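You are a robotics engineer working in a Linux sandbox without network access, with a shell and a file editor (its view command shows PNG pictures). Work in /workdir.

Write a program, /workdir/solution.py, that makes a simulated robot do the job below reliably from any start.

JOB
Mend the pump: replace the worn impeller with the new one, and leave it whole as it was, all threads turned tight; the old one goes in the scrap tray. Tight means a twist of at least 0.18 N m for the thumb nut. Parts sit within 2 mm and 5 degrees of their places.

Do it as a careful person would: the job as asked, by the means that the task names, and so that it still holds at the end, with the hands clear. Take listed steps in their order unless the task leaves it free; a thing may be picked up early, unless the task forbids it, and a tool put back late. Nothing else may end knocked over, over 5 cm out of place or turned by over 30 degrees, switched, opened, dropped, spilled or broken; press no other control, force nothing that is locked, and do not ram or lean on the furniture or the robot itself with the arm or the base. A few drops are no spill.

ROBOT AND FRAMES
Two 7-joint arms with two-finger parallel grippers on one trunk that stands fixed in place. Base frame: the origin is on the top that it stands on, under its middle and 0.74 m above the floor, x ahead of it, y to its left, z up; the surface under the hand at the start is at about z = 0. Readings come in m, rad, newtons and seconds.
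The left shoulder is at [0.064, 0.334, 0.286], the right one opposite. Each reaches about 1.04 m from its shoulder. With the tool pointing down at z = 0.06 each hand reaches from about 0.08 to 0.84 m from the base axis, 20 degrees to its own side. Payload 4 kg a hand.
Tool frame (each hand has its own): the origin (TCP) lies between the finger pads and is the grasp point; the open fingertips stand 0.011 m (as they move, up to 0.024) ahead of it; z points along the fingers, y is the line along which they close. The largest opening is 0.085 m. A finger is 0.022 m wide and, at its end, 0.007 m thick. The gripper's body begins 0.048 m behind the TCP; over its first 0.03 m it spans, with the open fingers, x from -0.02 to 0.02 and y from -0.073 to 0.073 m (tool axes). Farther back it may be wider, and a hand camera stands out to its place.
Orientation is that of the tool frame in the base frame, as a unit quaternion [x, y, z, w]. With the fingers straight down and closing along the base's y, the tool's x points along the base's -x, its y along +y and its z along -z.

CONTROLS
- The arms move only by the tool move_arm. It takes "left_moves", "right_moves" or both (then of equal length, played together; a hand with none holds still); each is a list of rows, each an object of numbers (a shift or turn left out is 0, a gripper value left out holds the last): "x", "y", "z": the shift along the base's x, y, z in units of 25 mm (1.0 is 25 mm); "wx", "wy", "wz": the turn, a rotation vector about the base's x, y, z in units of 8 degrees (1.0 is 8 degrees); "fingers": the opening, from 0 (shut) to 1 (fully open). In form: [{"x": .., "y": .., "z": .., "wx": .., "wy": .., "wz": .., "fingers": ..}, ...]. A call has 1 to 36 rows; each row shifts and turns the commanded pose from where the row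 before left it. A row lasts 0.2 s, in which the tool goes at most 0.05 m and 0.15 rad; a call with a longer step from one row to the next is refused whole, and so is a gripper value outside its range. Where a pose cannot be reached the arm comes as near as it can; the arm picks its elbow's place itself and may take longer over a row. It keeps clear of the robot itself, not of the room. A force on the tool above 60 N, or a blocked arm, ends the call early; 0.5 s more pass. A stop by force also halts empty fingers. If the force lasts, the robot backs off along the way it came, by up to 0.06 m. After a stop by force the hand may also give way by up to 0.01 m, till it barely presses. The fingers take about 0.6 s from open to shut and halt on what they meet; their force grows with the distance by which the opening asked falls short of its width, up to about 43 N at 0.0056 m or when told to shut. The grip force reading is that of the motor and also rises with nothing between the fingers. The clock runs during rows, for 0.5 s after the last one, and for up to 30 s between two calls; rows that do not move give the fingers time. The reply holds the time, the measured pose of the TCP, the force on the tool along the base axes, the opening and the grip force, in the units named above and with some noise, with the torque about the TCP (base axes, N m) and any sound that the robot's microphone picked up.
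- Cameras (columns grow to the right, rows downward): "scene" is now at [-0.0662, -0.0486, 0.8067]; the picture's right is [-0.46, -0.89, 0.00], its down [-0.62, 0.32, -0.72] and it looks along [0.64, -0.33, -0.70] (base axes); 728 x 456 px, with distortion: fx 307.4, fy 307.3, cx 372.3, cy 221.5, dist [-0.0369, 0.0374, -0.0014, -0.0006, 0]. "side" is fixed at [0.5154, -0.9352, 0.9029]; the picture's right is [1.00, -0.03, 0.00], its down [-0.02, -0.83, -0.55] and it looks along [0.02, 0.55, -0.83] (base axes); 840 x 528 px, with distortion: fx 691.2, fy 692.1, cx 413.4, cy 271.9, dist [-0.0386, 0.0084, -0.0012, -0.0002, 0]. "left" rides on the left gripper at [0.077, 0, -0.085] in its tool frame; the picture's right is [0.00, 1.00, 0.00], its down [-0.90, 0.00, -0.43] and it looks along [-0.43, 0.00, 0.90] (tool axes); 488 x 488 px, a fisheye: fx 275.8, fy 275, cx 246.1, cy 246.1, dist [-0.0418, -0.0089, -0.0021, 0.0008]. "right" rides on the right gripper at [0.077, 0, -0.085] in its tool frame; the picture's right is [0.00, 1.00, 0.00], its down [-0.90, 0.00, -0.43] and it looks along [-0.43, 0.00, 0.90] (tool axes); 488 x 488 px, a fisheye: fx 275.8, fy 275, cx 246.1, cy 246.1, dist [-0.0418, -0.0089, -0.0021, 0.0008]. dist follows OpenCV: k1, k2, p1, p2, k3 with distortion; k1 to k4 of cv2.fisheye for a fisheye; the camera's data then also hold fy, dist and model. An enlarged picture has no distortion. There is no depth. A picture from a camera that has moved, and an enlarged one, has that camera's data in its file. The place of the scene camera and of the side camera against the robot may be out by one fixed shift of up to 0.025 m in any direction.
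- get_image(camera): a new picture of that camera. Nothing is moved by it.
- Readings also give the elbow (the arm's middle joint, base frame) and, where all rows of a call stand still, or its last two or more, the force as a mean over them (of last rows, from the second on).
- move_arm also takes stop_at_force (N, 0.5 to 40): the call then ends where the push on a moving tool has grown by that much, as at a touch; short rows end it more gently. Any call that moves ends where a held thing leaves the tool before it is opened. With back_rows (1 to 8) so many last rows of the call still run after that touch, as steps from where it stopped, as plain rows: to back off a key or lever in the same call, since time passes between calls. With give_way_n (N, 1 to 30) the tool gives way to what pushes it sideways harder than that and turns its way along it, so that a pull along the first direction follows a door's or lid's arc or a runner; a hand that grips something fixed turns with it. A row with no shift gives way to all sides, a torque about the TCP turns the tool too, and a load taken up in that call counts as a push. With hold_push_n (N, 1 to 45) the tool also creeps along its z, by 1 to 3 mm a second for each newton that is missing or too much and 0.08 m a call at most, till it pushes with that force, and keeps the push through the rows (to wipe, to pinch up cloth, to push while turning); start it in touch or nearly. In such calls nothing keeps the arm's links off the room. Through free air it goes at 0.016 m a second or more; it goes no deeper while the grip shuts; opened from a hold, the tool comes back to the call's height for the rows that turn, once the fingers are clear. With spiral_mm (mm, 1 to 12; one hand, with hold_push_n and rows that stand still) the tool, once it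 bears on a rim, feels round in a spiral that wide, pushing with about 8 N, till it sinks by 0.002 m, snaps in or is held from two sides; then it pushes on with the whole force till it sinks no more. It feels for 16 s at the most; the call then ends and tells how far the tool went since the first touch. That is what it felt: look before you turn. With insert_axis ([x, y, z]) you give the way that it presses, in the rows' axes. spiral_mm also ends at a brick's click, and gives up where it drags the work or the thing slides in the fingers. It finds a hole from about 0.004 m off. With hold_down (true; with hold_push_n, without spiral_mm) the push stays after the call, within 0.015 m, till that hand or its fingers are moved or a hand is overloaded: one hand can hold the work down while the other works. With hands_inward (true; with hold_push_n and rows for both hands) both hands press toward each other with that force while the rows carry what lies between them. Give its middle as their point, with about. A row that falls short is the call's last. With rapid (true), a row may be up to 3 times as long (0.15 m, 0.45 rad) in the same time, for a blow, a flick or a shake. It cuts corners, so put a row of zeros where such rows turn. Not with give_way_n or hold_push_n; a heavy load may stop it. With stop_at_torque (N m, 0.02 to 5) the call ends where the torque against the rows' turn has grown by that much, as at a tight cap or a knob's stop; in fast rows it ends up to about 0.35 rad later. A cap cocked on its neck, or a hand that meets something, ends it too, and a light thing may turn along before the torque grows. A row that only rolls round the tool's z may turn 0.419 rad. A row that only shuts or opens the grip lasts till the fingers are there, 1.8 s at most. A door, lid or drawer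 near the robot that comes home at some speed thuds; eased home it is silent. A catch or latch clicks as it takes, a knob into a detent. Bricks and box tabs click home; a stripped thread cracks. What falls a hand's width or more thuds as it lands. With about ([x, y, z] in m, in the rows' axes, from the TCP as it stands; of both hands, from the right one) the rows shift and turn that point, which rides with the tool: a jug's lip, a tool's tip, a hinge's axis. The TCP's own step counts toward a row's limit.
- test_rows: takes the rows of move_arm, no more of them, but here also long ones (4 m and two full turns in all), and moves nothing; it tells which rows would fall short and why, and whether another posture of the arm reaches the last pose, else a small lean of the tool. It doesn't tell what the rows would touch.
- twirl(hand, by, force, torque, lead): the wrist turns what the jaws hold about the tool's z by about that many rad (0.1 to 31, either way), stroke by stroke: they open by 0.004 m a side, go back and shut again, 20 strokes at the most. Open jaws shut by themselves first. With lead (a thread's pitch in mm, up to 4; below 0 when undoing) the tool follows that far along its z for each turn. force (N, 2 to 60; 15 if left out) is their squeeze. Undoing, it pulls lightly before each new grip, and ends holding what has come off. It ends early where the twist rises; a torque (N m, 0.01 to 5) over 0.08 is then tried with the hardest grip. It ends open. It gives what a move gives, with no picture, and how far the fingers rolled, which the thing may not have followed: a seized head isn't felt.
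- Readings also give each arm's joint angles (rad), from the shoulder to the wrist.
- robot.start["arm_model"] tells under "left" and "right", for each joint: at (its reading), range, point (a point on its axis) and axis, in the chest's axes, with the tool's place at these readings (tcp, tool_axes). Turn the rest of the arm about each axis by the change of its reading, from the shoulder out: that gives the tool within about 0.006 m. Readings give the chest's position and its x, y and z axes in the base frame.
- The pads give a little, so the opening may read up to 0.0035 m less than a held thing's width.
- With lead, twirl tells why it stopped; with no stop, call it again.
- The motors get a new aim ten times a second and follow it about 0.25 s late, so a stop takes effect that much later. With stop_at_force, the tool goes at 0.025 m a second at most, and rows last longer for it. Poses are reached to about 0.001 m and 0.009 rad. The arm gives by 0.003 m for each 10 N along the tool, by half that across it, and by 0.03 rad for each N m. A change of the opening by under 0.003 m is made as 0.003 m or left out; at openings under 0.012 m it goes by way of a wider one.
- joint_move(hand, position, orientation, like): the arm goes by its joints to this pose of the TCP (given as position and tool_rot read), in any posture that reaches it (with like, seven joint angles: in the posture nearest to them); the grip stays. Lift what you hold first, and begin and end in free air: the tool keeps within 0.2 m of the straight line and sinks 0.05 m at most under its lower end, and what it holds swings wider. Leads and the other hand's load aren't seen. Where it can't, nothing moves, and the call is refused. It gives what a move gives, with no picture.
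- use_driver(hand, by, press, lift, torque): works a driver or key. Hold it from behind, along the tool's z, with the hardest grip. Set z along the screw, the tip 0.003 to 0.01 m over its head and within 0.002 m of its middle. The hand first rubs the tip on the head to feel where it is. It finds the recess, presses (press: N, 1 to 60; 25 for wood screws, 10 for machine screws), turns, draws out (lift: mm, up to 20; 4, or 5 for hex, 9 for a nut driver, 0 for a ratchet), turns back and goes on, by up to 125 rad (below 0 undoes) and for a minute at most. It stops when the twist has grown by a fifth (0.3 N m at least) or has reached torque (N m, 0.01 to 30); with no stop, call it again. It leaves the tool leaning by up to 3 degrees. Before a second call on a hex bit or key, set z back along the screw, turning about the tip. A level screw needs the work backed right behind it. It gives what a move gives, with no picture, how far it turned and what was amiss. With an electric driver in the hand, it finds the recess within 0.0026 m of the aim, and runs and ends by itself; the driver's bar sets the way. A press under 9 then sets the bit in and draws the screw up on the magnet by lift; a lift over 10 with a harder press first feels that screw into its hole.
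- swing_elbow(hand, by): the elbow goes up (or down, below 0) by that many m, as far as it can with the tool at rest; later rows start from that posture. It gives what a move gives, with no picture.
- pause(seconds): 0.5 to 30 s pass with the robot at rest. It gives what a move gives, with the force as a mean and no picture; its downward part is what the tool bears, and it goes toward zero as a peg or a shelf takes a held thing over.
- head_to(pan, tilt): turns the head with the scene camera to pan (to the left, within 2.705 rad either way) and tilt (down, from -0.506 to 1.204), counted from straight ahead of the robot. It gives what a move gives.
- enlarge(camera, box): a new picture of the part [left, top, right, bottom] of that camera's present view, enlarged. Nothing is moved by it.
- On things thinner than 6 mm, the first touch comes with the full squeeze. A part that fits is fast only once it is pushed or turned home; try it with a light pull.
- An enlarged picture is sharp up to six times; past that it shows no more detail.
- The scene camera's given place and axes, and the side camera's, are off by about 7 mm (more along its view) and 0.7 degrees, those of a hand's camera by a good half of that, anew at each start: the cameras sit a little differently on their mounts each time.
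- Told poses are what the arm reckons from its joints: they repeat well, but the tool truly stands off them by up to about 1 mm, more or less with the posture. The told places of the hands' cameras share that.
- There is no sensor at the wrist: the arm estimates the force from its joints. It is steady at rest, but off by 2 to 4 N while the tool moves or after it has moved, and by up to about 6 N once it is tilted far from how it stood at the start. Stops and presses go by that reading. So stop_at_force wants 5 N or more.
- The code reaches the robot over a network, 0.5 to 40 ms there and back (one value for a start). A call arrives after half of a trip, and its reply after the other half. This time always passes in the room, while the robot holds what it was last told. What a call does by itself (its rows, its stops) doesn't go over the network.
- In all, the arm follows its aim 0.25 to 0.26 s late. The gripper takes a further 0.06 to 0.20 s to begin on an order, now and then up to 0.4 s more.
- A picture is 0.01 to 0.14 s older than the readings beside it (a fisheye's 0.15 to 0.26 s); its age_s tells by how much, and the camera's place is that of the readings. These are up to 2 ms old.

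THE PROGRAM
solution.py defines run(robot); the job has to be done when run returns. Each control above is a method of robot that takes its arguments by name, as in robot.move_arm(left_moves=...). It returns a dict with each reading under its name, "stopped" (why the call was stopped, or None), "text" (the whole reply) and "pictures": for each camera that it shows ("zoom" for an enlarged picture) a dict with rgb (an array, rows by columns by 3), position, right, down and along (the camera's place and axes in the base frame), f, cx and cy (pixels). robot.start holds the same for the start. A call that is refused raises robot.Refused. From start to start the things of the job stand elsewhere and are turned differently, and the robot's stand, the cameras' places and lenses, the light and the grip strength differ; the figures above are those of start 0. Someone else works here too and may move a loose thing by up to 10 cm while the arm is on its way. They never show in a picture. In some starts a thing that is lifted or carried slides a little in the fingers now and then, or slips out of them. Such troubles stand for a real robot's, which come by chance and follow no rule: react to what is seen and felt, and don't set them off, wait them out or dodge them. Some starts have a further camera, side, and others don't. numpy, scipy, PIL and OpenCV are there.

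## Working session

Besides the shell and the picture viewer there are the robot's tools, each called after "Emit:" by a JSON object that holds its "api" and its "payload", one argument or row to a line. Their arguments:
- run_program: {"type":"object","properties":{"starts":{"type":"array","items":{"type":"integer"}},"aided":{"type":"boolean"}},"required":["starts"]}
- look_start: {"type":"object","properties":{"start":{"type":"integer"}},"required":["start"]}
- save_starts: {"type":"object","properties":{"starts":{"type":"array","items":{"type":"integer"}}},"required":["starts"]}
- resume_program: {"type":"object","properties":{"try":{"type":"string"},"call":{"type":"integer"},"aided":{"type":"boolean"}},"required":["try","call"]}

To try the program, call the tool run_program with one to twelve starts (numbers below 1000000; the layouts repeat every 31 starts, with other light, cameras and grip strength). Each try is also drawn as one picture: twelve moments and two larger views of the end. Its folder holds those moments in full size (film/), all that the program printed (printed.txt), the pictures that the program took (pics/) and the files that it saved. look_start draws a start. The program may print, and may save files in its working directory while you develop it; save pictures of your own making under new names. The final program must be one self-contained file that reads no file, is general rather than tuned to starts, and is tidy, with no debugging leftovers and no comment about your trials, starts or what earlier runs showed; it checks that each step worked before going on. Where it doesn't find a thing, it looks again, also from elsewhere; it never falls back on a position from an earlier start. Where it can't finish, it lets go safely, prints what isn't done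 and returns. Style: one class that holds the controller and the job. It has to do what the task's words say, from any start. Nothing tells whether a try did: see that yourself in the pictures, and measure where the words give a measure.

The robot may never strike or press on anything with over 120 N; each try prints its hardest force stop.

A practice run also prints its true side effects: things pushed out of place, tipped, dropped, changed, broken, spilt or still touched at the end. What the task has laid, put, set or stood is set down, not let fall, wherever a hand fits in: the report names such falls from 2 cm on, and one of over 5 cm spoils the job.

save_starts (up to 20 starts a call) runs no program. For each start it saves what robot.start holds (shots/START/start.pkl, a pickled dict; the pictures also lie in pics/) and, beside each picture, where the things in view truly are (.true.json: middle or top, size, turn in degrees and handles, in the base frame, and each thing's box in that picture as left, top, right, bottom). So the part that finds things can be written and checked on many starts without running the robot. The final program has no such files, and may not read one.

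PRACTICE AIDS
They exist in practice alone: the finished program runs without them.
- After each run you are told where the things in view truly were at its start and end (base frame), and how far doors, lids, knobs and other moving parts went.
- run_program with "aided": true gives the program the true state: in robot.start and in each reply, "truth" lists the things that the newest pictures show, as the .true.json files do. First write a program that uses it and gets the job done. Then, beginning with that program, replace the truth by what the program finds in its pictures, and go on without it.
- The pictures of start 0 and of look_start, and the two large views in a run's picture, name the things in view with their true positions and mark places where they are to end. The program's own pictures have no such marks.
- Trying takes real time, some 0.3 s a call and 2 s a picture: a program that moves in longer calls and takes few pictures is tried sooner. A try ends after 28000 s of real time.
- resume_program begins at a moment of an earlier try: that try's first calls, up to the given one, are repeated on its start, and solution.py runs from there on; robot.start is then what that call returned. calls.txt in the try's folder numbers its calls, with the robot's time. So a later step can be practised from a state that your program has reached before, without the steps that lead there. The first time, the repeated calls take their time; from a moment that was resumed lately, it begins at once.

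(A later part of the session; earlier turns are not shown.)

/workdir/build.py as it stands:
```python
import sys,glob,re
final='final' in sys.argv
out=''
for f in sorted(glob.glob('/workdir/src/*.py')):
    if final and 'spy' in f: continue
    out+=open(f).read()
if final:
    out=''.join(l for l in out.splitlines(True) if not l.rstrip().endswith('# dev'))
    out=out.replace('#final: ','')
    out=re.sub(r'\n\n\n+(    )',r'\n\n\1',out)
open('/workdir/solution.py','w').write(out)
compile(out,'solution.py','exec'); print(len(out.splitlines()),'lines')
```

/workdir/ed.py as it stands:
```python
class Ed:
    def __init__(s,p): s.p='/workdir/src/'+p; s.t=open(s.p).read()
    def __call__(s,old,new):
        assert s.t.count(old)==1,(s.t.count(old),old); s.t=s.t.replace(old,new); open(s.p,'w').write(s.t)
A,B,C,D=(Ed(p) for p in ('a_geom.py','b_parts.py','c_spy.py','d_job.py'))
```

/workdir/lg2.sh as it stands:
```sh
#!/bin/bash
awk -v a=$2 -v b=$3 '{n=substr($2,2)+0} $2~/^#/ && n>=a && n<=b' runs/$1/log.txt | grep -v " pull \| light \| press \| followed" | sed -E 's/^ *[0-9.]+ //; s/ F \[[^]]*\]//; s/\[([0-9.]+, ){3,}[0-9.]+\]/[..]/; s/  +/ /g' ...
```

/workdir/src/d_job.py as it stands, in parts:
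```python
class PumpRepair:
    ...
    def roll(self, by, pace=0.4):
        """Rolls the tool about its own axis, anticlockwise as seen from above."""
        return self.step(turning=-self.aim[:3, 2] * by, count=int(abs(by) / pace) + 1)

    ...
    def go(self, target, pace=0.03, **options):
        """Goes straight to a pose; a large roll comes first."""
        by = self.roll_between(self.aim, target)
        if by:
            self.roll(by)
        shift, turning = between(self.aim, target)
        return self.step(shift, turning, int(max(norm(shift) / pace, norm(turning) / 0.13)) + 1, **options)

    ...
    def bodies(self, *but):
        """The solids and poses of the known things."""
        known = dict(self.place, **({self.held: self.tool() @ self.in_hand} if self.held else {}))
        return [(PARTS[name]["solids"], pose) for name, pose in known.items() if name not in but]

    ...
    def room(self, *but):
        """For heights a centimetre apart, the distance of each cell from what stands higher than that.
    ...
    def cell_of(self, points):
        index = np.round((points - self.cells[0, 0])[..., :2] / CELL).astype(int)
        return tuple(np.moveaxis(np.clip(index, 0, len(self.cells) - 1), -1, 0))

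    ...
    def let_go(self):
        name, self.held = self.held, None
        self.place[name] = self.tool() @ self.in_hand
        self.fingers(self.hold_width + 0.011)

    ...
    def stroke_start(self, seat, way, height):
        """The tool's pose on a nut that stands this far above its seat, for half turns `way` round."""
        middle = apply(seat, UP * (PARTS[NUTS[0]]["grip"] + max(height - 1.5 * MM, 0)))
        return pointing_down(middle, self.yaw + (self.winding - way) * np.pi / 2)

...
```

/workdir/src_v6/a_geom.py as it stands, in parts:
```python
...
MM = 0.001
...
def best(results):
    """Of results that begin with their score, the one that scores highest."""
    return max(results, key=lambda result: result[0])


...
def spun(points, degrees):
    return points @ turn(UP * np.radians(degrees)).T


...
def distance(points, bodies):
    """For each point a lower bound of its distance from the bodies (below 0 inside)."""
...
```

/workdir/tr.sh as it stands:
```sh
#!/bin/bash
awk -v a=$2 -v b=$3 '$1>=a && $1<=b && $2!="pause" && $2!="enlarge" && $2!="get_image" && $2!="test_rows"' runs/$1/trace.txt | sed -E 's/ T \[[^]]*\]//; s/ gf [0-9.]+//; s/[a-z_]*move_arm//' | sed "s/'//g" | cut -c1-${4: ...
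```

```bash
cd /workdir && python3 - <<'E'
from ed import *
D('''            self.let_go()
            self.go(self.stroke_start(seat, 1, height))
''','''            self.let_go()
            self.roll(-np.pi)
            self.go(self.stroke_start(seat, 1, height))
''')
D('''        room = self.room(name)[int((points[:, 2].min() - self.cells[0, 0, 2]) / 0.01 + 0.9)]
        way = max((spun(np.array([0.016, 0, 0]), angle) for angle in range(0, 360, 15)),
                  key=lambda way: np.minimum(room[self.cell_of(points + way)], 0.03).mean())
''','''        room = self.room(name)[int((points[:, 2].min() - self.cells[0, 0, 2]) / 0.01 + 0.9)]
        raised, ways = points[points[:, 2] > points[:, 2].min() + 3 * MM], []
        for way in (spun(np.array([0.016, 0, 0]), angle) for angle in range(0, 360, 15)):
            swept = np.vstack([raised + way * share for share in np.linspace(0.2, 1, 9)])
            blocked = (distance(swept, self.bodies(name)) < 0).mean()
            ways.append((np.minimum(room[self.cell_of(points + way)], 0.03).mean() - blocked, way))
        way = best(ways)[1]
''')
E
grep -n "DRAG" -B12 -A6 runs/047_start22/log.txt | cut -c1-220 | head -80
```

```text
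127- 694.9 #493 DROP first nut tray in | [ 649.6 -617.2   55.3] yaw 154 F [ 0.2  0.5 -0.2] w 25.9 j7 0.124 el [ 0.4  -0.47  0.49] 
128- 698.0 #493    . | [ 649.1 -617.8   96.1] yaw 154 F [-0.7  0.5 -0.8] w 0.0 j7 0.117 el [ 0.39 -0.46  0.51] the held thing left the tool
129- 698.0 #493 SLIP first nut [[194.4 -30.4  77.2] tilt 71.4 yaw -178.1] | [ 649.1 -617.8   96.1] yaw 154 F [-0.7  0.5 -0.8] w 0.0 j7 0.117 el [ 0.39 -0.46  0.51] the held thing left the tool
130- 701.8 #497 sight first nut [[195.8 -30.5  15.9] tilt 77.7 yaw -146.8] 0.97 [0.97, 0.5, 0.27, 0.72, 0.58, 0.43, 0.42, 0.64, 0.48] | [ 649.7 -617.6  124.9] yaw 154 F [ 0.6 -0.5 -1.7] w 36.7 j7 0.11 el [ 0.39 -0.46  0.
131- 712.4 #499 sight tray [[237.3  16.7   0.6] tilt 0.1 yaw -159.1] 0.9 [0.9] | [ 649.7 -617.6  124.8] yaw 154 F [ 0.7 -0.6 -1.4] w 36.7 j7 0.11 el [ 0.39 -0.46  0.51] 
132- 713.5 #501 sight second nut [[107.7 -32.4   0.3] tilt 0.0 yaw 87.6] 0.88 [0.88] | [ 649.7 -617.6  124.8] yaw 154 F [ 0.6 -0.5 -1.5] w 36.7 j7 0.11 el [ 0.39 -0.46  0.51] 
133- 714.9 #503 sight worn impeller [[220.7  -9.6   3.1] tilt 0.2 yaw 73.4] 0.9 [0.9] | [ 649.7 -617.6  124.8] yaw 154 F [ 0.6 -0.6 -1.5] w 36.7 j7 0.11 el [ 0.39 -0.46  0.51] 
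134- 714.9 #503 grasp first nut 0 0.0 | [ 649.7 -617.6  124.8] yaw 154 F [ 0.6 -0.6 -1.5] w 36.7 j7 0.11 el [ 0.39 -0.46  0.51] 
135- 722.5 #510 sight first nut [[195.8 -30.3  16.5] tilt 78.3 yaw -146.7] 0.97 [0.97, 0.96, 0.54, 0.5, 0.61, 0.29, 0.45, 0.54, 0.51, 0.33, 0.5] | [ 645.2 -615.1  148.7] yaw 45 F [-0.6 -0.3 -1.8] w 85.3 j7 -1.595 el [ 0.
136- 733.5 #512 sight tray [[237.1  17.1  -0.9] tilt 0.1 yaw -159.2] 0.73 [0.73] | [ 645.2 -615.1  148.7] yaw 45 F [-0.3 -0.1 -1.8] w 85.3 j7 -1.595 el [ 0.42 -0.41  0.5 ] 
137- 734.7 #514 sight second nut [[107.4 -32.3   0.3] tilt 0.1 yaw 117.5] 0.89 [0.89] | [ 645.2 -615.1  148.7] yaw 45 F [-0.3 -0.3 -1.8] w 85.3 j7 -1.595 el [ 0.42 -0.41  0.5 ] 
138- 736.0 #516 sight worn impeller [[220.8  -9.2   3. ] tilt 0.3 yaw 73.6] 0.89 [0.89] | [ 645.2 -615.1  148.7] yaw 45 F [-0.4 -0.3 -1.8] w 85.3 j7 -1.595 el [ 0.42 -0.41  0.5 ] 
139: 736.0 #516 DRAG first nut [-15.45, 4.14, 0.0] 4.0 [649.23, -617.69, 32.05] | [ 645.2 -615.1  148.7] yaw 45 F [-0.4 -0.3 -1.8] w 85.3 j7 -1.595 el [ 0.42 -0.41  0.5 ] 
140- 750.5 #521 touch [1.37, 0.69, -1.35] | [ 650.6 -617.    54.7] yaw 75 F [ 0.2  0.2 -0.1] w 0.0 j7 -1.073 el [ 0.43 -0.42  0.46] stopped in row 13 (right hand): the force on the tool changed by as much as
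141- 751.2 #522 on top | [ 650.1 -617.2   54.6] yaw 75 F [0.5 1.  2. ] w 0.0 j7 -1.072 el [ 0.43 -0.42  0.46] 
142- 753.3 #523 dragged | [ 634.9 -613.    54.5] yaw 75 F [ 1.3 -0.2  1.2] w 0.0 j7 -1.04 el [ 0.43 -0.41  0.48] 
143- 754.8 #524 grasp first nut 0 0.0 | [ 634.3 -613.2   73.4] yaw 75 F [-0.1  1.4 -2.4] w 0.0 j7 -1.047 el [ 0.42 -0.41  0.49] 
144- 760.9 #530 sight first nut [[182.3 -37.8  16.1] tilt 75.6 yaw -149.9] 0.9 [0.04, 0.28, 0.2, 0.51, 0.5, 0.25, 0.43, 0.24, 0.45, 0.9] | [ 644.8 -616.1  150.7] yaw 45 F [ 0.5  0.7 -0.2] w 84.8 j7 -1.6 el [ 0.42 -0.41  
145- 760.9 #530 grasp first nut 0 0.0 | [ 644.8 -616.1  150.7] yaw 45 F [ 0.5  0.7 -0.2] w 84.8 j7 -1.6 el [ 0.42 -0.41  0.5 ] 
146- 786.6 #536 sight first nut [[182.5 -37.6  15. ] tilt 75.5 yaw -149.6] 0.95 [0.92, 0.95, 0.62, 0.23, 0.33, 0.26, 0.59, 0.59, 0.78, 0.58, 0.61, 0.55] | [ 630.2 -611.6  150.9] yaw 45 F [-0.9  1.2  0.7] w 84.8 j7 -1.567
147- 798.4 #538 sight tray [[224.9   8.1  -0.8] tilt 0.1 yaw -160.8] 0.75 [0.75] | [ 630.2 -611.6  150.9] yaw 45 F [-0.8  1.1  0.5] w 84.8 j7 -1.567 el [ 0.41 -0.4   0.51] 
148- 799.6 #540 sight second nut [[107.8 -32.6   0.4] tilt 0.1 yaw 117.5] 0.91 [0.91] | [ 630.2 -611.6  150.9] yaw 45 F [-0.9  1.   0.7] w 84.8 j7 -1.567 el [ 0.41 -0.4   0.51] 
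149- 801.1 #542 sight worn impeller [[208.3 -17.9   3.6] tilt 0.2 yaw 71.5] 0.9 [0.22, 0.9, 0.4, 0.51, 0.44, 0.42, 0.4, 0.57, 0.41, 0.45, 0.41] | [ 630.2 -611.6  150.9] yaw 45 F [-0.9  1.   0.6] w 84.8 j7 -1.567 el [ 0.4
150: 801.1 #542 DRAG first nut [-13.86, 8.0, 0.0] 4.0 [634.46, -612.07, 30.37] | [ 630.2 -611.6  150.9] yaw 45 F [-0.9  1.   0.6] w 84.8 j7 -1.567 el [ 0.41 -0.4   0.51] 
151- 824.4 #545 touch [-0.06, -0.93, 0.43] | [ 634.4 -613.    54.8] yaw 60 F [-1.   1.   0.7] w 0.0 j7 -1.279 el [ 0.43 -0.4   0.47] stopped in row 13 (right hand): the force on the tool changed by as much as
152- 825.1 #546 on top | [ 634.5 -612.6   54.6] yaw 60 F [-1.   1.2  2.3] w 0.0 j7 -1.278 el [ 0.43 -0.4   0.48] 
153- 827.2 #547 dragged | [ 620.5 -604.6   54.5] yaw 60 F [-1.6  0.   1. ] w 0.0 j7 -1.253 el [ 0.42 -0.39  0.49] 
154- 828.7 #548 grasp first nut 0 0.0 | [ 619.8 -604.8   73. ] yaw 60 F [-0.2  1.3 -1.4] w 0.0 j7 -1.262 el [ 0.42 -0.39  0.5 ] 
155- 835.7 #554 sight first nut [[167.  -41.2  15.5] tilt 74.9 yaw -153.1] 0.91 [0.06, 0.51, 0.48, 0.44, 0.16, 0.49, 0.31, 0.25, 0.54, 0.91] | [ 629.8 -610.8  148.9] yaw 45 F [-0.9  1.4 -2.5] w 85.3 j7 -1.562 el [ 0.41 -
156- 835.7 #554 grasp first nut 0 0.0 | [ 629.8 -610.8  148.9] yaw 45 F [-0.9  1.4 -2.5] w 85.3 j7 -1.562 el [ 0.41 -0.39  0.51] 
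157- 859.5 #560 sight first nut [[166.9 -41.6  15.7] tilt 74.9 yaw -153.2] 0.92 [0.92, 0.79, 0.23, 0.32, 0.26, 0.25, 0.58, 0.73, 0.56, 0.76, 0.55] | [ 616.8 -603.   149.7] yaw 45 F [0.1 1.4 0. ] w 85.3 j7 -1.543 el [ 0.4
158- 869.7 #562 sight tray [[211.2   2.1  -0.6] tilt 0.1 yaw 16.6] 0.73 [0.54, 0.73, 0.72, 0.73, 0.23, 0.73, 0.21, 0.2, 0.19] | [ 616.8 -603.   149.7] yaw 45 F [0.1 1.2 0.1] w 85.3 j7 -1.543 el [ 0.4  -0.38  0.53] 
159- 872.3 #564 sight second nut [[107.6 -32.7   0.2] tilt 0.1 yaw 117.4] 0.91 [0.91] | [ 616.8 -603.   149.7] yaw 45 F [ 0.1  1.3 -0.1] w 85.3 j7 -1.543 el [ 0.4  -0.38  0.53] 
160- 873.7 #566 sight worn impeller [[193.7 -22.8   3.5] tilt 0.2 yaw 69.0] 0.89 [0.21, 0.89, 0.44, 0.57, 0.47, 0.56, 0.38, 0.54, 0.14, 0.52, 0.43] | [ 616.8 -603.   149.7] yaw 45 F [0.  1.2 0.1] w 85.3 j7 -1.543 el [ 0.
161: 873.7 #566 DRAG first nut [-15.45, 4.14, 0.0] 4.0 [620.39, -604.1, 31.17] | [ 616.8 -603.   149.7] yaw 45 F [0.  1.2 0.1] w 85.3 j7 -1.543 el [ 0.4  -0.38  0.53] 
162- 893.6 #569 touch [0.51, 0.3, -0.57] | [ 620.9 -603.8   54.6] yaw 60 F [-0.5  0.2 -0.4] w 0.0 j7 -1.251 el [ 0.42 -0.39  0.49] stopped in row 13 (right hand): the force on the tool changed by as much as
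163- 894.3 #570 on top | [ 620.2 -603.2   54.6] yaw 60 F [0.2 0.3 1. ] w 0.0 j7 -1.248 el [ 0.42 -0.39  0.49] 
164- 896.4 #571 dragged | [ 605.2 -600.2   54.4] yaw 60 F [1.3 0.9 1.7] w 0.0 j7 -1.218 el [ 0.42 -0.39  0.5 ] 
165- 897.9 #572 grasp first nut 0 0.0 | [ 605.2 -599.3   73. ] yaw 60 F [ 0.7 -0.2 -0.8] w 0.0 j7 -1.23 el [ 0.41 -0.38  0.51] 
166- 901.4 #576 sight first nut [[152.8 -51.   16.3] tilt 74.9 yaw -153.9] 0.9 [0.07, 0.3, 0.15, 0.43, 0.48, 0.25, 0.21, 0.41, 0.26, 0.9] | [ 616.  -603.4  150.6] yaw 45 F [-1.3 -0.1 -1.6] w 84.8 j7 -1.545 el [ 0.4  -0.3
167- 901.4 #576 grasp first nut 0 0.0 | [ 616.  -603.4  150.6] yaw 45 F [-1.3 -0.1 -1.6] w 84.8 j7 -1.545 el [ 0.4  -0.38  0.53] 
168- 924.5 #582 sight first nut [[152.9 -51.2  16.2] tilt 74.4 yaw -154.3] 0.93 [0.93, 0.23, 0.32, 0.81, 0.26, 0.26, 0.73, 0.32, 0.54, 0.27] | [ 598.7 -599.9  151. ] yaw 45 F [ 0.7 -0.4 -0.5] w 84.8 j7 -1.506 el [ 0.39 -
169- 933.8 #584 sight tray [[197.5  -7.8  -0.7] tilt 0.1 yaw 16.0] 0.74 [0.74] | [ 598.7 -599.9  150.9] yaw 45 F [ 0.7 -0.4 -0.4] w 84.8 j7 -1.506 el [ 0.39 -0.37  0.54] 
170- 935.0 #586 sight second nut [[107.6 -32.5   0.1] tilt 0.1 yaw 117.5] 0.94 [0.94] | [ 598.7 -599.9  150.9] yaw 45 F [ 0.7 -0.5 -0.6] w 84.8 j7 -1.506 el [ 0.39 -0.37  0.54] 
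171- 936.3 #588 sight worn impeller [[179.9 -32.4   3.5] tilt 0.2 yaw 68.1] 0.88 [0.22, 0.88, 0.39, 0.41, 0.46, 0.57, 0.5, 0.37, 0.37, 0.4] | [ 598.7 -599.9  150.9] yaw 45 F [ 0.6 -0.6 -0.5] w 84.8 j7 -1.506 el [ 0.39 -0
172: 936.3 #588 DRAG first nut [-13.86, 8.0, 0.0] 4.0 [602.6, -602.7, 32.42] | [ 598.7 -599.9  150.9] yaw 45 F [ 0.6 -0.6 -0.5] w 84.8 j7 -1.506 el [ 0.39 -0.37  0.54] 
173- 955.3 #591 touch [0.2, -0.3, -1.92] | [ 602.8 -603.    54.5] yaw 60 F [-0.4 -0.3  0.6] w 0.0 j7 -1.225 el [ 0.42 -0.39  0.5 ] stopped in row 13 (right hand): the force on the tool changed by as much as
174- 956.0 #592 on top | [ 602.5 -602.5   54.4] yaw 60 F [ 0.4 -0.1  2.7] w 0.0 j7 -1.222 el [ 0.42 -0.39  0.5 ] 
175- 958.1 #593 dragged | [ 588.7 -595.6   54.5] yaw 60 F [ 2.3 -0.9  2.4] w 0.0 j7 -1.203 el [ 0.41 -0.38  0.51] 
176- 959.8 #594 grasp first nut 0 0.0 | [ 587.9 -594.7   73.3] yaw 60 F [-0.9  0.9 -2.6] w 0.0 j7 -1.213 el [ 0.4  -0.38  0.52] 
177- 965.3 #600 sight first nut [[139.3 -55.9  16.1] tilt 75.0 yaw -155.9] 0.92 [0.08, 0.56, 0.29, 0.23, 0.56, 0.5, 0.24, 0.47, 0.25, 0.92] | [ 599.4 -599.5  151.3] yaw 45 F [0.8 0.4 0.1] w 85.3 j7 -1.508 el [ 0.39 -0.38
178- 965.3 #600 grasp first nut 0 0.0 | [ 599.4 -599.5  151.3] yaw 45 F [0.8 0.4 0.1] w 85.3 j7 -1.508 el [ 0.39 -0.38  0.54] 
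179- 987.6 #606 sight first nut [[138.7 -56.1  15.9] tilt 77.1 yaw -154.9] 0.85 [0.85, 0.23, 0.55, 0.31, 0.26, 0.29, 0.31, 0.56, 0.3, 0.48, 0.53] | [ 585.9 -593.8  150.5] yaw 45 F [0. 0. 0.] w 85.3 j7 -1.491 el [ 0.39 -0
180- 999.0 #608 sight tray [[185.  -14.   -0.4] tilt 0.1 yaw 14.2] 0.73 [0.73] | [ 585.9 -593.8  150.5] yaw 45 F [0.1 0.1 0. ] w 85.3 j7 -1.491 el [ 0.39 -0.37  0.55] 
181-1000.1 #610 sight second nut [[107.4 -32.4   0.3] tilt 0.1 yaw 117.5] 0.92 [0.92] | [ 585.9 -593.8  150.5] yaw 45 F [-0.1  0.1  0. ] w 85.3 j7 -1.491 el [ 0.39 -0.37  0.55] 
182-1001.5 #612 sight worn impeller [[166.9 -37.9   3.5] tilt 0.2 yaw 66.2] 0.87 [0.21, 0.87, 0.39, 0.5, 0.43, 0.37, 0.33, 0.45, 0.42, 0.41] | [ 585.9 -593.8  150.5] yaw 45 F [ 0.1  0.2 -0.1] w 85.3 j7 -1.491 el [ 0.39 -
183:1001.5 #612 DRAG first nut [-13.86, 8.0, 0.0] 4.0 [589.72, -596.43, 31.67] | [ 585.9 -593.8  150.5] yaw 45 F [ 0.1  0.2 -0.1] w 85.3 j7 -1.491 el [ 0.39 -0.37  0.55] 
184-1020.1 #615 touch [0.28, 0.63, -1.37] | [ 590.  -595.8   54.3] yaw 60 F [-0.3  1.4  0.7] w 0.0 j7 -1.213 el [ 0.41 -0.39  0.51] stopped in row 13 (right hand): the force on the tool changed by as much as
185-1020.8 #616 on top | [ 589.8 -595.9   54.2] yaw 60 F [-0.7  1.6  3.6] w 0.0 j7 -1.213 el [ 0.41 -0.39  0.51] 
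186-1022.9 #617 dragged | [ 576.5 -587.9   54.1] yaw 60 F [ 0.1 -1.1  2.4] w 0.0 j7 -1.192 el [ 0.4  -0.38  0.52] 
187-1024.4 #618 grasp first nut 0 0.0 | [ 575.2 -588.    72.7] yaw 60 F [ 0.7 -0.1 -2.6] w 0.0 j7 -1.204 el [ 0.4  -0.38  0.53] 
188-1030.1 #624 sight first nut [[123.  -59.6  16. ] tilt 74.1 yaw -129.4] 0.9 [0.06, 0.48, 0.51, 0.35, 0.21, 0.52, 0.55, 0.27, 0.5, 0.9] | [ 586.1 -593.8  150.2] yaw 45 F [ 0.2  0.1 -0.5] w 84.8 j7 -1.501 el [ 0.38 -0.3
189-1030.1 #624 grasp first nut 0 0.0 | [ 586.1 -593.8  150.2] yaw 45 F [ 0.2  0.1 -0.5] w 84.8 j7 -1.501 el [ 0.38 -0.37  0.55] 
190-1055.4 #630 sight first nut [[123.  -59.6  16.1] tilt 74.1 yaw -129.3] 0.9 [0.9, 0.56, 0.23, 0.33, 0.23, 0.25, 0.55, 0.49, 0.51, 0.51, 0.54] | [ 572.3 -585.6  150.6] yaw 45 F [-0.6  0.9  0.1] w 84.8 j7 -1.475 el [ 0.
191-1066.6 #632 sight tray [[170.5 -20.3   0.1] tilt 0.4 yaw 11.6] 0.81 [0.81] | [ 572.3 -585.6  150.5] yaw 45 F [-0.6  1.   0.2] w 84.8 j7 -1.475 el [ 0.38 -0.36  0.56] 
192-1067.8 #634 sight second nut [[ 99.2 -34.2   0.5] tilt 0.1 yaw 57.9] 0.96 [0.24, 0.96, 0.6, 0.4, 0.35, 0.34, 0.45, 0.45, 0.36, 0.41, 0.39] | [ 572.3 -585.6  150.5] yaw 45 F [-0.6  0.9  0.2] w 84.8 j7 -1.475 el [ 0.38
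193-1077.2 #636 sight worn impeller [[151.7 -43.1   3.8] tilt 0.2 yaw 63.8] 0.88 [0.22, 0.88, 0.46, 0.54, 0.52, 0.55, 0.36, 0.43, 0.56, 0.5] | [ 572.3 -585.6  150.6] yaw 45 F [-0.6  1.   0.1] w 84.8 j7 -1.475 el [ 0.38 -
194:1077.2 #636 DRAG first nut [13.86, 8.0, 0.0] 4.0 [575.22, -587.82, 32.41] | [ 572.3 -585.6  150.6] yaw 45 F [-0.6  1.   0.1] w 84.8 j7 -1.475 el [ 0.38 -0.36  0.56] 
195-1096.0 #639 touch [-0.22, 0.02, -2.01] | [ 575.  -587.8   54.4] yaw 45 F [0.1 1.8 0.6] w 0.0 j7 -1.419 el [ 0.41 -0.37  0.52] stopped in row 13 (right hand): the force on the tool changed by as much as
196-1096.7 #640 on top | [ 574.9 -587.6   54.3] yaw 45 F [0.1 1.7 2.8] w 0.0 j7 -1.417 el [ 0.41 -0.37  0.52] 
197-1098.8 #641 dragged | [ 588.4 -578.6   55.2] yaw 45 F [-0.5  2.2  3. ] w 0.0 j7 -1.456 el [ 0.41 -0.37  0.52] 
198-1100.3 #642 grasp first nut 0 0.0 | [ 588.4 -579.5   73. ] yaw 45 F [-0.5  0.7 -2.1] w 0.0 j7 -1.466 el [ 0.41 -0.36  0.52] 
199-1105.8 #648 sight first nut [[118.7 -53.5  20.4] tilt 90.3 yaw -164.0] 0.74 [0.56, 0.74, 0.59, 0.44, 0.53, 0.7, 0.58, 0.52, 0.53, 0.62] | [ 572.2 -585.4  150.9] yaw 45 F [0.8 1.3 0.1] w 85.3 j7 -1.497 el [ 0.37 -0.36
200-1116.5 #650 sight tray [[170.5 -20.5   0.1] tilt 0.3 yaw -168.4] 0.83 [0.72, 0.83, 0.83, 0.82, 0.28, 0.22, 0.17, 0.19, 0.17, 0.19, 0.17, 0.11] | [ 572.2 -585.4  150.9] yaw 45 F [0.9 1.1 0.1] w 85.3 j7 -1.497 el [ 0.3
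201-1119.7 #652 sight second nut [[ 99.5 -34.6   0.5] tilt 0.1 yaw 87.8] 0.97 [0.97] | [ 572.2 -585.4  150.9] yaw 45 F [0.9 1.2 0.1] w 85.3 j7 -1.497 el [ 0.37 -0.36  0.56] 
202-1121.1 #654 sight worn impeller [[152.4 -43.2   3.6] tilt 0.3 yaw 63.0] 0.9 [0.9] | [ 572.2 -585.4  150.9] yaw 45 F [0.9 1.1 0.1] w 85.3 j7 -1.497 el [ 0.37 -0.36  0.56] 
203:1121.1 #654 DRAG first nut [15.45, 4.14, 0.0] 4.0 [573.24, -577.79, 32.8] | [ 572.2 -585.4  150.9] yaw 45 F [0.9 1.1 0.1] w 85.3 j7 -1.497 el [ 0.37 -0.36  0.56] 
204-1132.9 #657 touch [-0.94, -0.31, -2.3] | [ 572.3 -578.1   54.5] yaw 45 F [-1.7 -0.2  2.3] w 0.0 j7 -1.431 el [ 0.4  -0.36  0.52] 
205-1133.6 #658 on top | [ 572.6 -578.5   54.6] yaw 45 F [-2.3  0.   4.6] w 0.0 j7 -1.431 el [ 0.4  -0.37  0.52] 
206-1135.7 #659 dragged | [ 587.6 -574.5   54.8] yaw 45 F [-3.2 -1.1  6.5] w 0.0 j7 -1.468 el [ 0.41 -0.36  0.52] 
```

```bash
cd /workdir && python3 - <<'E'
from ed import *
D('''        """Whether a pose keeps the arm from being stretched or folded, its wrist from its stop, and both from flipping."""
''','''        """Whether a pose keeps the arm from being stretched, folded or overbent, and its joints from flipping."""
''')
E
python3 build.py && cat drops.json
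```

```text
1781 lines
{"per_step":1,"rate":0.0,"awkward":1,"parts":["nut","impeller"]}
```

Emit:
{"api": "run_program", "payload": {
  "starts": [2,5,19,22,7,28],
  "aided": true
}}

```text
start 2: the program ran to its end; ended at 1507 s after 819 calls; force stops 0; side effects: none; picture: runs/049_start2/film.png
truly, at the start (base frame, m): pump gasket middle [0.524, 0.523, 0.074], turned 45.0 degrees; pump housing middle [0.512, 0.534, 0.107], turned 45.0 degrees; new impeller middle [0.412, 0.385, 0.013], turned -32.0 degrees; thumb nut middle [0.498, 0.478, 0.116], turned 45.0 degrees; thumb nut middle [0.568, 0.549, 0.116], turned 45.0 degrees; scrap tray top [0.652, 0.659, 0.004], turned 37.0 degrees; pump leaflet middle [0.288, 0.644, 0.133], turned 49.0 degrees; scrap tray middle [0.652, 0.659, 0.013], turned 37.0 degrees
truly, at the end (base frame, m): pump gasket middle [0.524, 0.523, 0.074], turned 45.0 degrees; pump housing middle [0.512, 0.535, 0.107], turned 45.0 degrees; new impeller middle [0.524, 0.523, 0.093], turned -36.0 degrees; thumb nut middle [0.366, 0.44, 0.007], turned 135.0 degrees; thumb nut middle [0.496, 0.665, 0.007], turned -57.0 degrees; worn impeller middle [0.629, 0.652, 0.017], turned 82.0 degrees; scrap tray top [0.652, 0.659, 0.004], turned 37.0 degrees; pump leaflet middle [0.288, 0.644, 0.133], turned 49.0 degrees; scrap tray middle [0.652, 0.659, 0.013], turned 37.0 degrees
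Stopped: the first nut could not be picked up. Not done: screw on the first nut, screw on the second nut, tighten the first nut, tighten the second nut
#125 DROP first nut pump out; #235 DROP second nut pump out; #239 FIND second nut; #304 DROP worn impeller tray out; #354 DROP new impeller pump out; #372 MISSED new impeller; #381 FIND new impeller; #481 DROP first nut pump out; #485 FIND first nut; #557 HITCH the first nut could not be picked up; #622 HITCH the first nut could not be picked up; #687 HITCH the first nut could not be picked up; #752 HITCH the first nut could not be picked up; #817 HITCH the first nut could not be picked up

start 5: the program ran to its end; ended at 1447 s after 982 calls; force stops 0; side effects: none; picture: runs/049_start5/film.png
truly, at the start (base frame, m): pump gasket middle [0.558, -0.418, 0.074], turned -45.0 degrees; pump housing middle [0.569, -0.406, 0.107], turned -45.0 degrees; new impeller middle [0.426, -0.441, 0.013], turned -117.0 degrees; thumb nut middle [0.513, -0.392, 0.116], turned -45.0 degrees; thumb nut middle [0.584, -0.462, 0.116], turned -45.0 degrees; scrap tray top [0.67, -0.534, 0.004], turned 73.0 degrees; scrap tray middle [0.67, -0.534, 0.013], turned 73.0 degrees; pump leaflet middle [0.772, -0.328, 0.133], turned -48.0 degrees
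truly, at the end (base frame, m): pump gasket middle [0.558, -0.418, 0.074], turned -45.0 degrees; pump housing middle [0.57, -0.407, 0.107], turned -45.0 degrees; new impeller middle [0.558, -0.418, 0.093], turned -179.0 degrees; thumb nut middle [0.513, -0.392, 0.116], turned -122.0 degrees; thumb nut middle [0.584, -0.462, 0.116], turned -116.0 degrees; worn impeller middle [0.66, -0.54, 0.017], turned 149.0 degrees; scrap tray top [0.675, -0.537, 0.004], turned 72.0 degrees; scrap tray middle [0.675, -0.537, 0.013], turned 72.0 degrees; pump leaflet middle [0.773, -0.328, 0.133], turned -48.0 degrees
#135 DROP first nut pump out; #243 DROP second nut pump out; #307 DROP worn impeller pump out; #325 LEANING worn impeller; #366 DROP new impeller tray in; #392 LEANING new impeller; #496 LEANING first nut; #515 DROP first nut tray out; #519 FIND first nut; #540 LEANING first nut; #573 LEANING first nut; #713 LEANING second nut; #732 DROP second nut tray in; #750 LEANING second nut; #783 LEANING second nut; #813 LEANING second nut

start 19: the program ran to its end; ended at 1075 s after 785 calls; force stops 0; side effects: none; picture: runs/049_start19/film.png
truly, at the start (base frame, m): pump gasket middle [0.558, -0.418, 0.074], turned -45.0 degrees; pump housing middle [0.569, -0.406, 0.107], turned -45.0 degrees; new impeller middle [0.453, -0.474, 0.013], turned 72.0 degrees; thumb nut middle [0.513, -0.392, 0.116], turned -45.0 degrees; thumb nut middle [0.584, -0.462, 0.116], turned -45.0 degrees; scrap tray top [0.711, -0.548, 0.004], turned -25.0 degrees; pump leaflet middle [0.829, -0.296, 0.133], turned -42.0 degrees
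truly, at the end (base frame, m): pump gasket middle [0.558, -0.418, 0.074], turned -45.0 degrees; pump housing middle [0.569, -0.407, 0.107], turned -45.0 degrees; new impeller middle [0.558, -0.418, 0.093], turned 66.0 degrees; thumb nut middle [0.513, -0.392, 0.116], turned -123.0 degrees; thumb nut middle [0.584, -0.462, 0.116], turned 25.0 degrees; worn impeller middle [0.687, -0.547, 0.017], turned -60.0 degrees; scrap tray top [0.711, -0.548, 0.004], turned -25.0 degrees; scrap tray middle [0.711, -0.548, 0.013], turned -25.0 degrees; pump leaflet middle [0.829, -0.296, 0.133], turned -42.0 degrees
#135 DROP first nut pump out; #243 DROP second nut pump out; #306 DROP worn impeller pump out; #357 DROP new impeller pump out; #433 LEANING first nut; #451 DROP first nut pump out; #464 LEANING first nut; #472 MISSED first nut; #483 LEANING first nut; #635 DROP second nut pump out

start 22: the program ran to its end; ended at 371 s after 265 calls; force stops 0; side effects: none; picture: runs/049_start22/film.png
truly, at the start (base frame, m): pump gasket middle [0.523, -0.453, 0.074], turned -45.0 degrees; pump housing middle [0.534, -0.442, 0.107], turned -45.0 degrees; new impeller middle [0.356, -0.464, 0.013], turned -15.0 degrees; thumb nut middle [0.478, -0.427, 0.116], turned -45.0 degrees; thumb nut middle [0.549, -0.498, 0.116], turned -45.0 degrees; scrap tray top [0.702, -0.608, 0.004], turned -24.0 degrees
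truly, at the end (base frame, m): pump gasket middle [0.523, -0.453, 0.074], turned -45.0 degrees; pump housing middle [0.534, -0.442, 0.107], turned -45.0 degrees; new impeller middle [0.356, -0.464, 0.013], turned -15.0 degrees; thumb nut middle [0.583, -0.536, 0.007], turned -140.0 degrees; thumb nut middle [0.476, -0.357, 0.007], turned 129.0 degrees; worn impeller middle [0.523, -0.453, 0.093], turned -45.0 degrees; scrap tray top [0.702, -0.608, 0.004], turned -24.0 degrees; pump leaflet middle [0.768, -0.255, 0.133], turned -40.0 degrees; scrap tray middle [0.702, -0.608, 0.013], turned -24.0 degrees
Stopped: the arm does not get where it has to go. Not done: take off the housing, scrap the worn impeller, fit the new impeller, put back the housing, screw on the first nut, screw on the second nut, tighten the first nut, tighten the second nut
#127 DROP first nut pump out; #227 DROP second nut pump out; #235 SHORT; #237 SHORT; #238 HITCH the arm does not get where it has to go; #240 SHORT; #242 SHORT; #243 HITCH the arm does not get where it has to go; #245 SHORT; #247 SHORT; #248 HITCH the arm does not get where it has to go; #250 SHORT; #252 SHORT; #253 HITCH the arm does not get where it has to go; #255 SHORT; #257 SHORT; #258 HITCH the arm does not get where it has to go; #260 SHORT; #262 SHORT; #263 HITCH the arm does not get where it has to go

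start 7: the program ran to its end; ended at 1292 s after 893 calls; force stops 0; side effects: none; picture: runs/049_start7/film.png
truly, at the start (base frame, m): pump gasket middle [0.558, -0.418, 0.074], turned -45.0 degrees; pump housing middle [0.569, -0.406, 0.107], turned -45.0 degrees; new impeller middle [0.459, -0.293, 0.013], turned 173.0 degrees; thumb nut middle [0.513, -0.392, 0.116], turned -45.0 degrees; thumb nut middle [0.584, -0.462, 0.116], turned -45.0 degrees; scrap tray top [0.65, -0.611, 0.004], turned -67.0 degrees; pump leaflet middle [0.667, -0.204, 0.133], turned -44.0 degrees
truly, at the end (base frame, m): pump gasket middle [0.558, -0.418, 0.074], turned -45.0 degrees; pump housing middle [0.569, -0.406, 0.107], turned -45.0 degrees; new impeller middle [0.558, -0.418, 0.093], turned 147.0 degrees; thumb nut middle [0.513, -0.392, 0.116], turned -1.0 degrees; thumb nut middle [0.584, -0.462, 0.116], turned 172.0 degrees; worn impeller middle [0.634, -0.596, 0.017], turned 161.0 degrees; scrap tray top [0.65, -0.611, 0.004], turned -67.0 degrees; scrap tray middle [0.65, -0.611, 0.013], turned -67.0 degrees; pump leaflet middle [0.667, -0.204, 0.133], turned -44.0 degrees
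#33 UNFLIP; #128 DROP first nut pump out; #132 FIND first nut; #245 DROP second nut pump out; #249 FIND second nut; #310 DROP worn impeller tray out; #324 LEANING worn impeller; #367 DROP new impeller pump out; #384 LEANING new impeller; #485 LEANING first nut; #501 SLIP first nut; #513 LEANING first nut; #529 DROP first nut pump out; #533 FIND first nut; #551 LEANING first nut; #688 LEANING second nut; #704 DROP second nut pump out; #708 FIND second nut; #724 LEANING second nut

start 28: the program ran to its end; ended at 1273 s after 901 calls; force stops 0; side effects: none; picture: runs/049_start28/film.png
truly, at the start (base frame, m): pump gasket middle [0.487, -0.489, 0.074], turned -45.0 degrees; pump housing middle [0.499, -0.477, 0.107], turned -45.0 degrees; new impeller middle [0.626, -0.503, 0.013], turned -139.0 degrees; thumb nut middle [0.443, -0.462, 0.116], turned -45.0 degrees; thumb nut middle [0.513, -0.533, 0.116], turned -45.0 degrees; scrap tray top [0.557, -0.678, 0.004], turned -60.0 degrees; pump leaflet middle [0.658, -0.28, 0.133], turned -45.0 degrees; scrap tray middle [0.557, -0.678, 0.013], turned -60.0 degrees
truly, at the end (base frame, m): pump gasket middle [0.487, -0.489, 0.074], turned -45.0 degrees; pump housing middle [0.498, -0.478, 0.107], turned -45.0 degrees; new impeller middle [0.487, -0.489, 0.093], turned -80.0 degrees; thumb nut middle [0.443, -0.462, 0.116], turned 125.0 degrees; thumb nut middle [0.513, -0.533, 0.116], turned 79.0 degrees; worn impeller middle [0.542, -0.664, 0.017], turned -52.0 degrees; scrap tray top [0.558, -0.68, 0.004], turned -60.0 degrees; scrap tray middle [0.558, -0.68, 0.013], turned -60.0 degrees; pump leaflet middle [0.658, -0.28, 0.133], turned -45.0 degrees
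#127 DROP first nut pump out; #131 FIND first nut; #247 DROP second nut tray in; #311 DROP worn impeller pump out; #357 DROP new impeller tray out; #446 LEANING first nut; #464 DROP first nut pump out; #489 LEANING first nut; #521 LEANING first nut; #560 LEANING first nut; #701 DRAG second nut; #729 LEANING second nut; #748 DROP second nut tray out
```

```bash
cd /workdir && ./lg2.sh 049_start22 215 243 230; ./tr.sh 049_start22 226 243; echo; ./lg2.sh 049_start2 478 510 230
```

```text
#218 test [-165.07, 0.0] every row is in reach | [ 548.1 -498.9 163. ] yaw -135 w 25.1 j7 0.44 el [ 0.26 -0.61 0.53] 
#227 DROP second nut pump out | [ 475.8 -360. 54.1] yaw 29 w 25.1 j7 2.541 el [ 0.34 -0.64 0.35] 
#227 . | [ 475.5 -359.4 94.9] yaw 29 w 0.0 j7 2.557 el [ 0.33 -0.64 0.38] the held thing left the tool
#227 SLIP second nut [[-99.5 33.4 71.6] tilt 0.1 yaw 163.8] | [ 475.5 -359.4 94.9] yaw 29 w 0.0 j7 2.557 el [ 0.33 -0.64 0.38] the held thing left the tool
#231 sight second nut [[-100.7 35. 0.1] tilt 0.0 yaw 158.5] 0.98 [0.98] | [ 476.3 -359.5 124.7] yaw 29 w 36.7 j7 2.578 el [ 0.33 -0.63 0.4 ] 
#232 grasp housing 0 12.79 | [ 476.3 -359.5 124.7] yaw 29 w 36.7 j7 2.578 el [ 0.33 -0.63 0.4 ] 
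#234 ELBOW | [ 476.1 -359.3 190.7] yaw 29 w 36.7 j7 3.042 el [ 0.24 -0.53 0.61] 
#235 SHORT [5.69, -11.86, 1.58] [0.0, -0.0, 0.04] | [ 516.5 -441.5 189.8] yaw 43 w 36.7 j7 3.061 el [ 0.33 -0.65 0.35] 
#236 ELBOW | [ 516.6 -441.4 190.1] yaw 43 w 36.7 j7 3.061 el [ 0.33 -0.64 0.35] 
#237 SHORT [5.59, -11.96, 1.38] [0.01, -0.0, 0.04] | [ 516.6 -441.4 190. ] yaw 43 w 36.7 j7 3.061 el [ 0.33 -0.64 0.35] 
#238 ELBOW | [ 516.6 -441.4 190. ] yaw 43 w 36.7 j7 3.061 el [ 0.33 -0.64 0.35] 
#238 HITCH the arm does not get where it has to go | [ 516.6 -441.4 190. ] yaw 43 w 36.7 j7 3.061 el [ 0.33 -0.64 0.35] 
#239 grasp housing 0 12.79 | [ 515.3 -440.2 212.7] yaw 42 w 36.7 j7 3.056 el [ 0.33 -0.64 0.37] 
#240 SHORT [1.4, -1.2, 7.6] [0.0, 0.01, 0.01] | [ 515.2 -440.2 212.4] yaw 42 w 36.7 j7 3.056 el [ 0.33 -0.64 0.37] 
#241 ELBOW | [ 515.2 -440.2 212.4] yaw 42 w 36.7 j7 3.054 el [ 0.33 -0.64 0.37] 
#242 SHORT [1.9, -1.1, 5.3] [0.0, 0.01, 0.01] | [ 514.7 -440.3 214.7] yaw 42 w 36.7 j7 3.058 el [ 0.33 -0.64 0.38] 
#243 ELBOW | [ 514.8 -440. 214.7] yaw 42 w 36.7 j7 3.058 el [ 0.33 -0.64 0.38] 
#243 HITCH the arm does not get where it has to go | [ 514.8 -440. 214.7] yaw 42 w 36.7 j7 3.058 el [ 0.33 -0.64 0.38] 
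227  6 {x: 0.09, y: -0.79, wz: -0.62} t 337.8 [0.4755, -0.3594, 0.0949] F [0.8, -0.6, -2.2] w 0.0 q [-0.817, 1.361, -1.703, 1.883, 1.33, 1.628, 2.557] [] the held thing left the tool
228  1 {fingers: 0.43} t 338.9 [0.4755, -0.3594, 0.0948] F [0.8, -0.4, -2.3] w 0.0367 q [-0.817, 1.361, -1.703, 1.883, 1.33, 1.628, 2.557] [] 
229  2 {z: 0.6} t 339.8 [0.4761, -0.3598, 0.1242] F [0.2, 0.2, -1.2] w 0.0367 q [-0.82, 1.307, -1.74, 1.852, 1.272, 1.653, 2.578] [] 
233  2 {z: 1.33} t 343.3 [0.4758, -0.3596, 0.1911] F [0.0, 1.6, -2.1] w 0.0367 q [-0.819, 1.21, -1.834, 1.759, 1.162, 1.744, 2.618] [] 
234 swing_elbow 0  t 345.3 [0.4761, -0.3593, 0.1907] F [-0.5, 1.2, -0.2] w 0.0367 q [-0.812, 0.7, -1.21, 1.759, 0.705, 1.196, 3.042] [] 
235  3 {x: 0.62, y: -1.25, wz: 0.67} t 347.0 [0.5165, -0.4415, 0.1898] F [-1.3, 2.2, -1.1] w 0.0367 q [-0.826, 1.431, -2.053, 1.581, 1.408, 2.051, 3.061] [] 
236 swing_elbow 0  t 347.8 [0.5166, -0.4414, 0.1901] F [-1.3, 2.1, -0.9] w 0.0367 q [-0.824, 1.429, -2.053, 1.581, 1.408, 2.051, 3.061] [] 
237  1 {x: 0.22, y: -0.48, z: 0.05, wx: 0.04, wy: -0.02, wz: 0.25} t 348.5 [0.5166, -0.4414, 0.19] F [-1.3, 2.1, -0.8] w 0.0367 q [-0.824, 1.429, -2.053, 1.581, 1.408, 2.051, 3.061] [] 
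238 swing_elbow 0  t 349.3 [0.5166, -0.4414, 0.19] F [-1.3, 2.2, -0.9] w 0.0367 q [-0.824, 1.431, -2.053, 1.581, 1.408, 2.051, 3.061] [] 
239  2 {z: 0.6} t 350.2 [0.5153, -0.4402, 0.2127] F [-0.8, 0.6, -1.4] w 0.0367 q [-0.822, 1.384, -2.065, 1.555, 1.377, 2.061, 3.056] [] 
240  1 {} t 351.0 [0.5152, -0.4402, 0.2124] F [-0.8, 0.6, -1.5] w 0.0367 q [-0.822, 1.386, -2.065, 1.555, 1.377, 2.061, 3.056] [] 
241 swing_elbow 0  t 351.8 [0.5152, -0.4402, 0.2124] F [-0.8, 0.6, -1.5] w 0.0367 q [-0.822, 1.386, -2.065, 1.555, 1.377, 2.061, 3.054] [] 
242  1 {x: 0.06, y: -0.05, z: 0.3, wx: 0.01, wy: 0.05, wz: 0.06} t 352.5 [0.5147, -0.4403, 0.2147] F [-0.5, 0.6, -1.6] w 0.0367 q [-0.827, 1.372, -2.053, 1.553, 1.365, 2.051, 3.058] [] 
243 swing_elbow 0  t 353.3 [0.5148, -0.44, 0.2147] F [-0.5, 0.4, -1.5] w 0.0367 q [-0.826, 1.372, -2.054, 1.553, 1.365, 2.051, 3.058] [] 

#481 DROP first nut pump out | [427.3 475.3 53.8] yaw -28 w 26.0 j7 -1.611 el [0.32 0.31 0.61] 
#481 . | [427.9 475. 94.2] yaw -28 w 0.0 j7 -1.688 el [0.3 0.3 0.63] the held thing left the tool
#481 SLIP first nut [[-101.2 33.8 69.1] tilt 0.3 yaw 30.2] | [427.9 475. 94.2] yaw -28 w 0.0 j7 -1.688 el [0.3 0.3 0.63] the held thing left the tool
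#485 sight first nut [[-84.1 33.3 0. ] tilt 0.0 yaw 39.1] 0.01 [0.01, 0.02] | [428.1 474.5 124.1] yaw -28 w 36.7 j7 -1.744 el [0.28 0.3 0.64] 
#485 FIND first nut | [428.1 474.5 124.1] yaw -28 w 36.7 j7 -1.744 el [0.28 0.3 0.64] 
#489 find first nut 0.82 [[-171.9 54.4 14. ] tilt 180.0 yaw 151.2] | [427.8 474.9 270.7] yaw -45 w 85.3 j7 -1.712 el [0.19 0.3 0.69] 
#491 sight first nut [[-170.8 52.6 14.2] tilt 180.0 yaw -95.8] 0.74 [..] | [427.8 474.9 270.6] yaw -45 w 85.3 j7 -1.712 el [0.19 0.3 0.69] 
#491 grasp first nut 0 25.59 | [427.8 474.9 270.6] yaw -45 w 85.3 j7 -1.712 el [0.19 0.3 0.69] 
#497 sight first nut [[-170.7 53.1 -1.3] tilt 0.1 yaw -45.3] 0.83 [..] | [365.7 438.9 140.5] yaw -45 w 85.3 j7 -1.611 el [0.2 0.3 0.68] 
#497 grasp first nut 0 43.16 | [365.7 438.9 140.5] yaw -45 w 85.3 j7 -1.611 el [0.2 0.3 0.68] 
#501 sight first nut [[-170.5 52.8 14.2] tilt 179.9 yaw -178.1] 0.94 [..] | [365.2 439.6 68.6] yaw -45 w 39.5 j7 -1.403 el [0.27 0.31 0.65] 
#501 grasp first nut 0 25.59 | [365.2 439.6 68.6] yaw -45 w 39.5 j7 -1.403 el [0.27 0.31 0.65] 
#505 sight first nut [[-170.5 52.9 -1.2] tilt 0.1 yaw -45.3] 0.82 [..] | [365.6 439.5 140.8] yaw -45 w 85.3 j7 -1.606 el [0.21 0.3 0.68] 
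#505 grasp first nut 0 43.16 | [365.6 439.5 140.8] yaw -45 w 85.3 j7 -1.606 el [0.21 0.3 0.68] 
#509 sight first nut [[-170.6 52.5 14.4] tilt 179.9 yaw 175.3] 0.93 [..] | [365.8 438.9 68.3] yaw -45 w 39.5 j7 -1.401 el [0.27 0.31 0.65] 
#509 grasp first nut 0 25.59 | [365.8 438.9 68.3] yaw -45 w 39.5 j7 -1.401 el [0.27 0.31 0.65] 
```

```bash
cd /workdir && grep -n "#497\|#501\|#491" runs/049_start2/log.txt | cut -c1-200; python3 mm.py 3 480 runs/049_start2/f0491.jpg runs/049_start2/f0497.jpg runs/049_start2/f0501.jpg; sed -n '/^def likeness/,/^def [a-z_]*(/p' src/a_geom.py
```

```text
130: 637.5 #491 sight first nut [[-170.8   52.6   14.2] tilt 180.0 yaw -95.8] 0.74 [0.74, 0.69, 0.74, 0.38, 0.27, 0.32, 0.36, 0.37, 0.37] | [427.8 474.9 270.6] yaw -45 F [ 0.3 -0.4 -0.5] w 85.3 j7 -1.
131: 637.5 #491 grasp first nut 0 25.59 | [427.8 474.9 270.6] yaw -45 F [ 0.3 -0.4 -0.5] w 85.3 j7 -1.712 el [0.19 0.3  0.69] 
132: 646.3 #497 sight first nut [[-170.7   53.1   -1.3] tilt 0.1 yaw -45.3] 0.83 [0.6, 0.6, 0.83, 0.29, 0.29, 0.37, 0.33, 0.36, 0.38] | [365.7 438.9 140.5] yaw -45 F [-0.4  0.1 -0.6] w 85.3 j7 -1.611 
133: 646.3 #497 grasp first nut 0 43.16 | [365.7 438.9 140.5] yaw -45 F [-0.4  0.1 -0.6] w 85.3 j7 -1.611 el [0.2  0.3  0.68] 
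134: 656.2 #501 sight first nut [[-170.5   52.8   14.2] tilt 179.9 yaw -178.1] 0.94 [0.53, 0.53, 0.94, 0.26, 0.0, 0.0, 0.0, 0.27, 0.26] | [365.2 439.6  68.6] yaw -45 F [ 0.7 -0.3  0.1] w 39.5 j7 -1.40
135: 656.2 #501 grasp first nut 0 25.59 | [365.2 439.6  68.6] yaw -45 F [ 0.7 -0.3  0.1] w 39.5 j7 -1.403 el [0.27 0.31 0.65] 
def likeness(solids, pose, pic, ground, others=()):
    """From -1 to 1: how far the body's upper faces show its own colours rather than those of what is behind it."""
    eye, box = pic["pose"][:3, 3], project(pic, apply(pose, corners(solids)))
    pixels = np.dstack(np.meshgrid(*np.linspace(box.min(0), box.max(0), 50).T)).reshape(-1, 2)
    pixels = pixels[inside(pic, pixels)]
    if len(pixels) < 100:
        return 0.0
    rays = rays_of(pic, pixels)
    front, back = cast(eye, rays, [(solids, pose)]), cast(eye, rays, [*others, *pic["own"]])
    back[1][back[3] < 0] = ground
    votes = favour(sample(pic["rgb"], pixels[None])[0], [front[1]], back[1])
    votes *= (front[0] < back[0]) & (front[2][:, 2] > 0.4)
    return votes.sum() / max(np.abs(votes).sum(), 50)


def evidence(solids, pic, ground, others):
```

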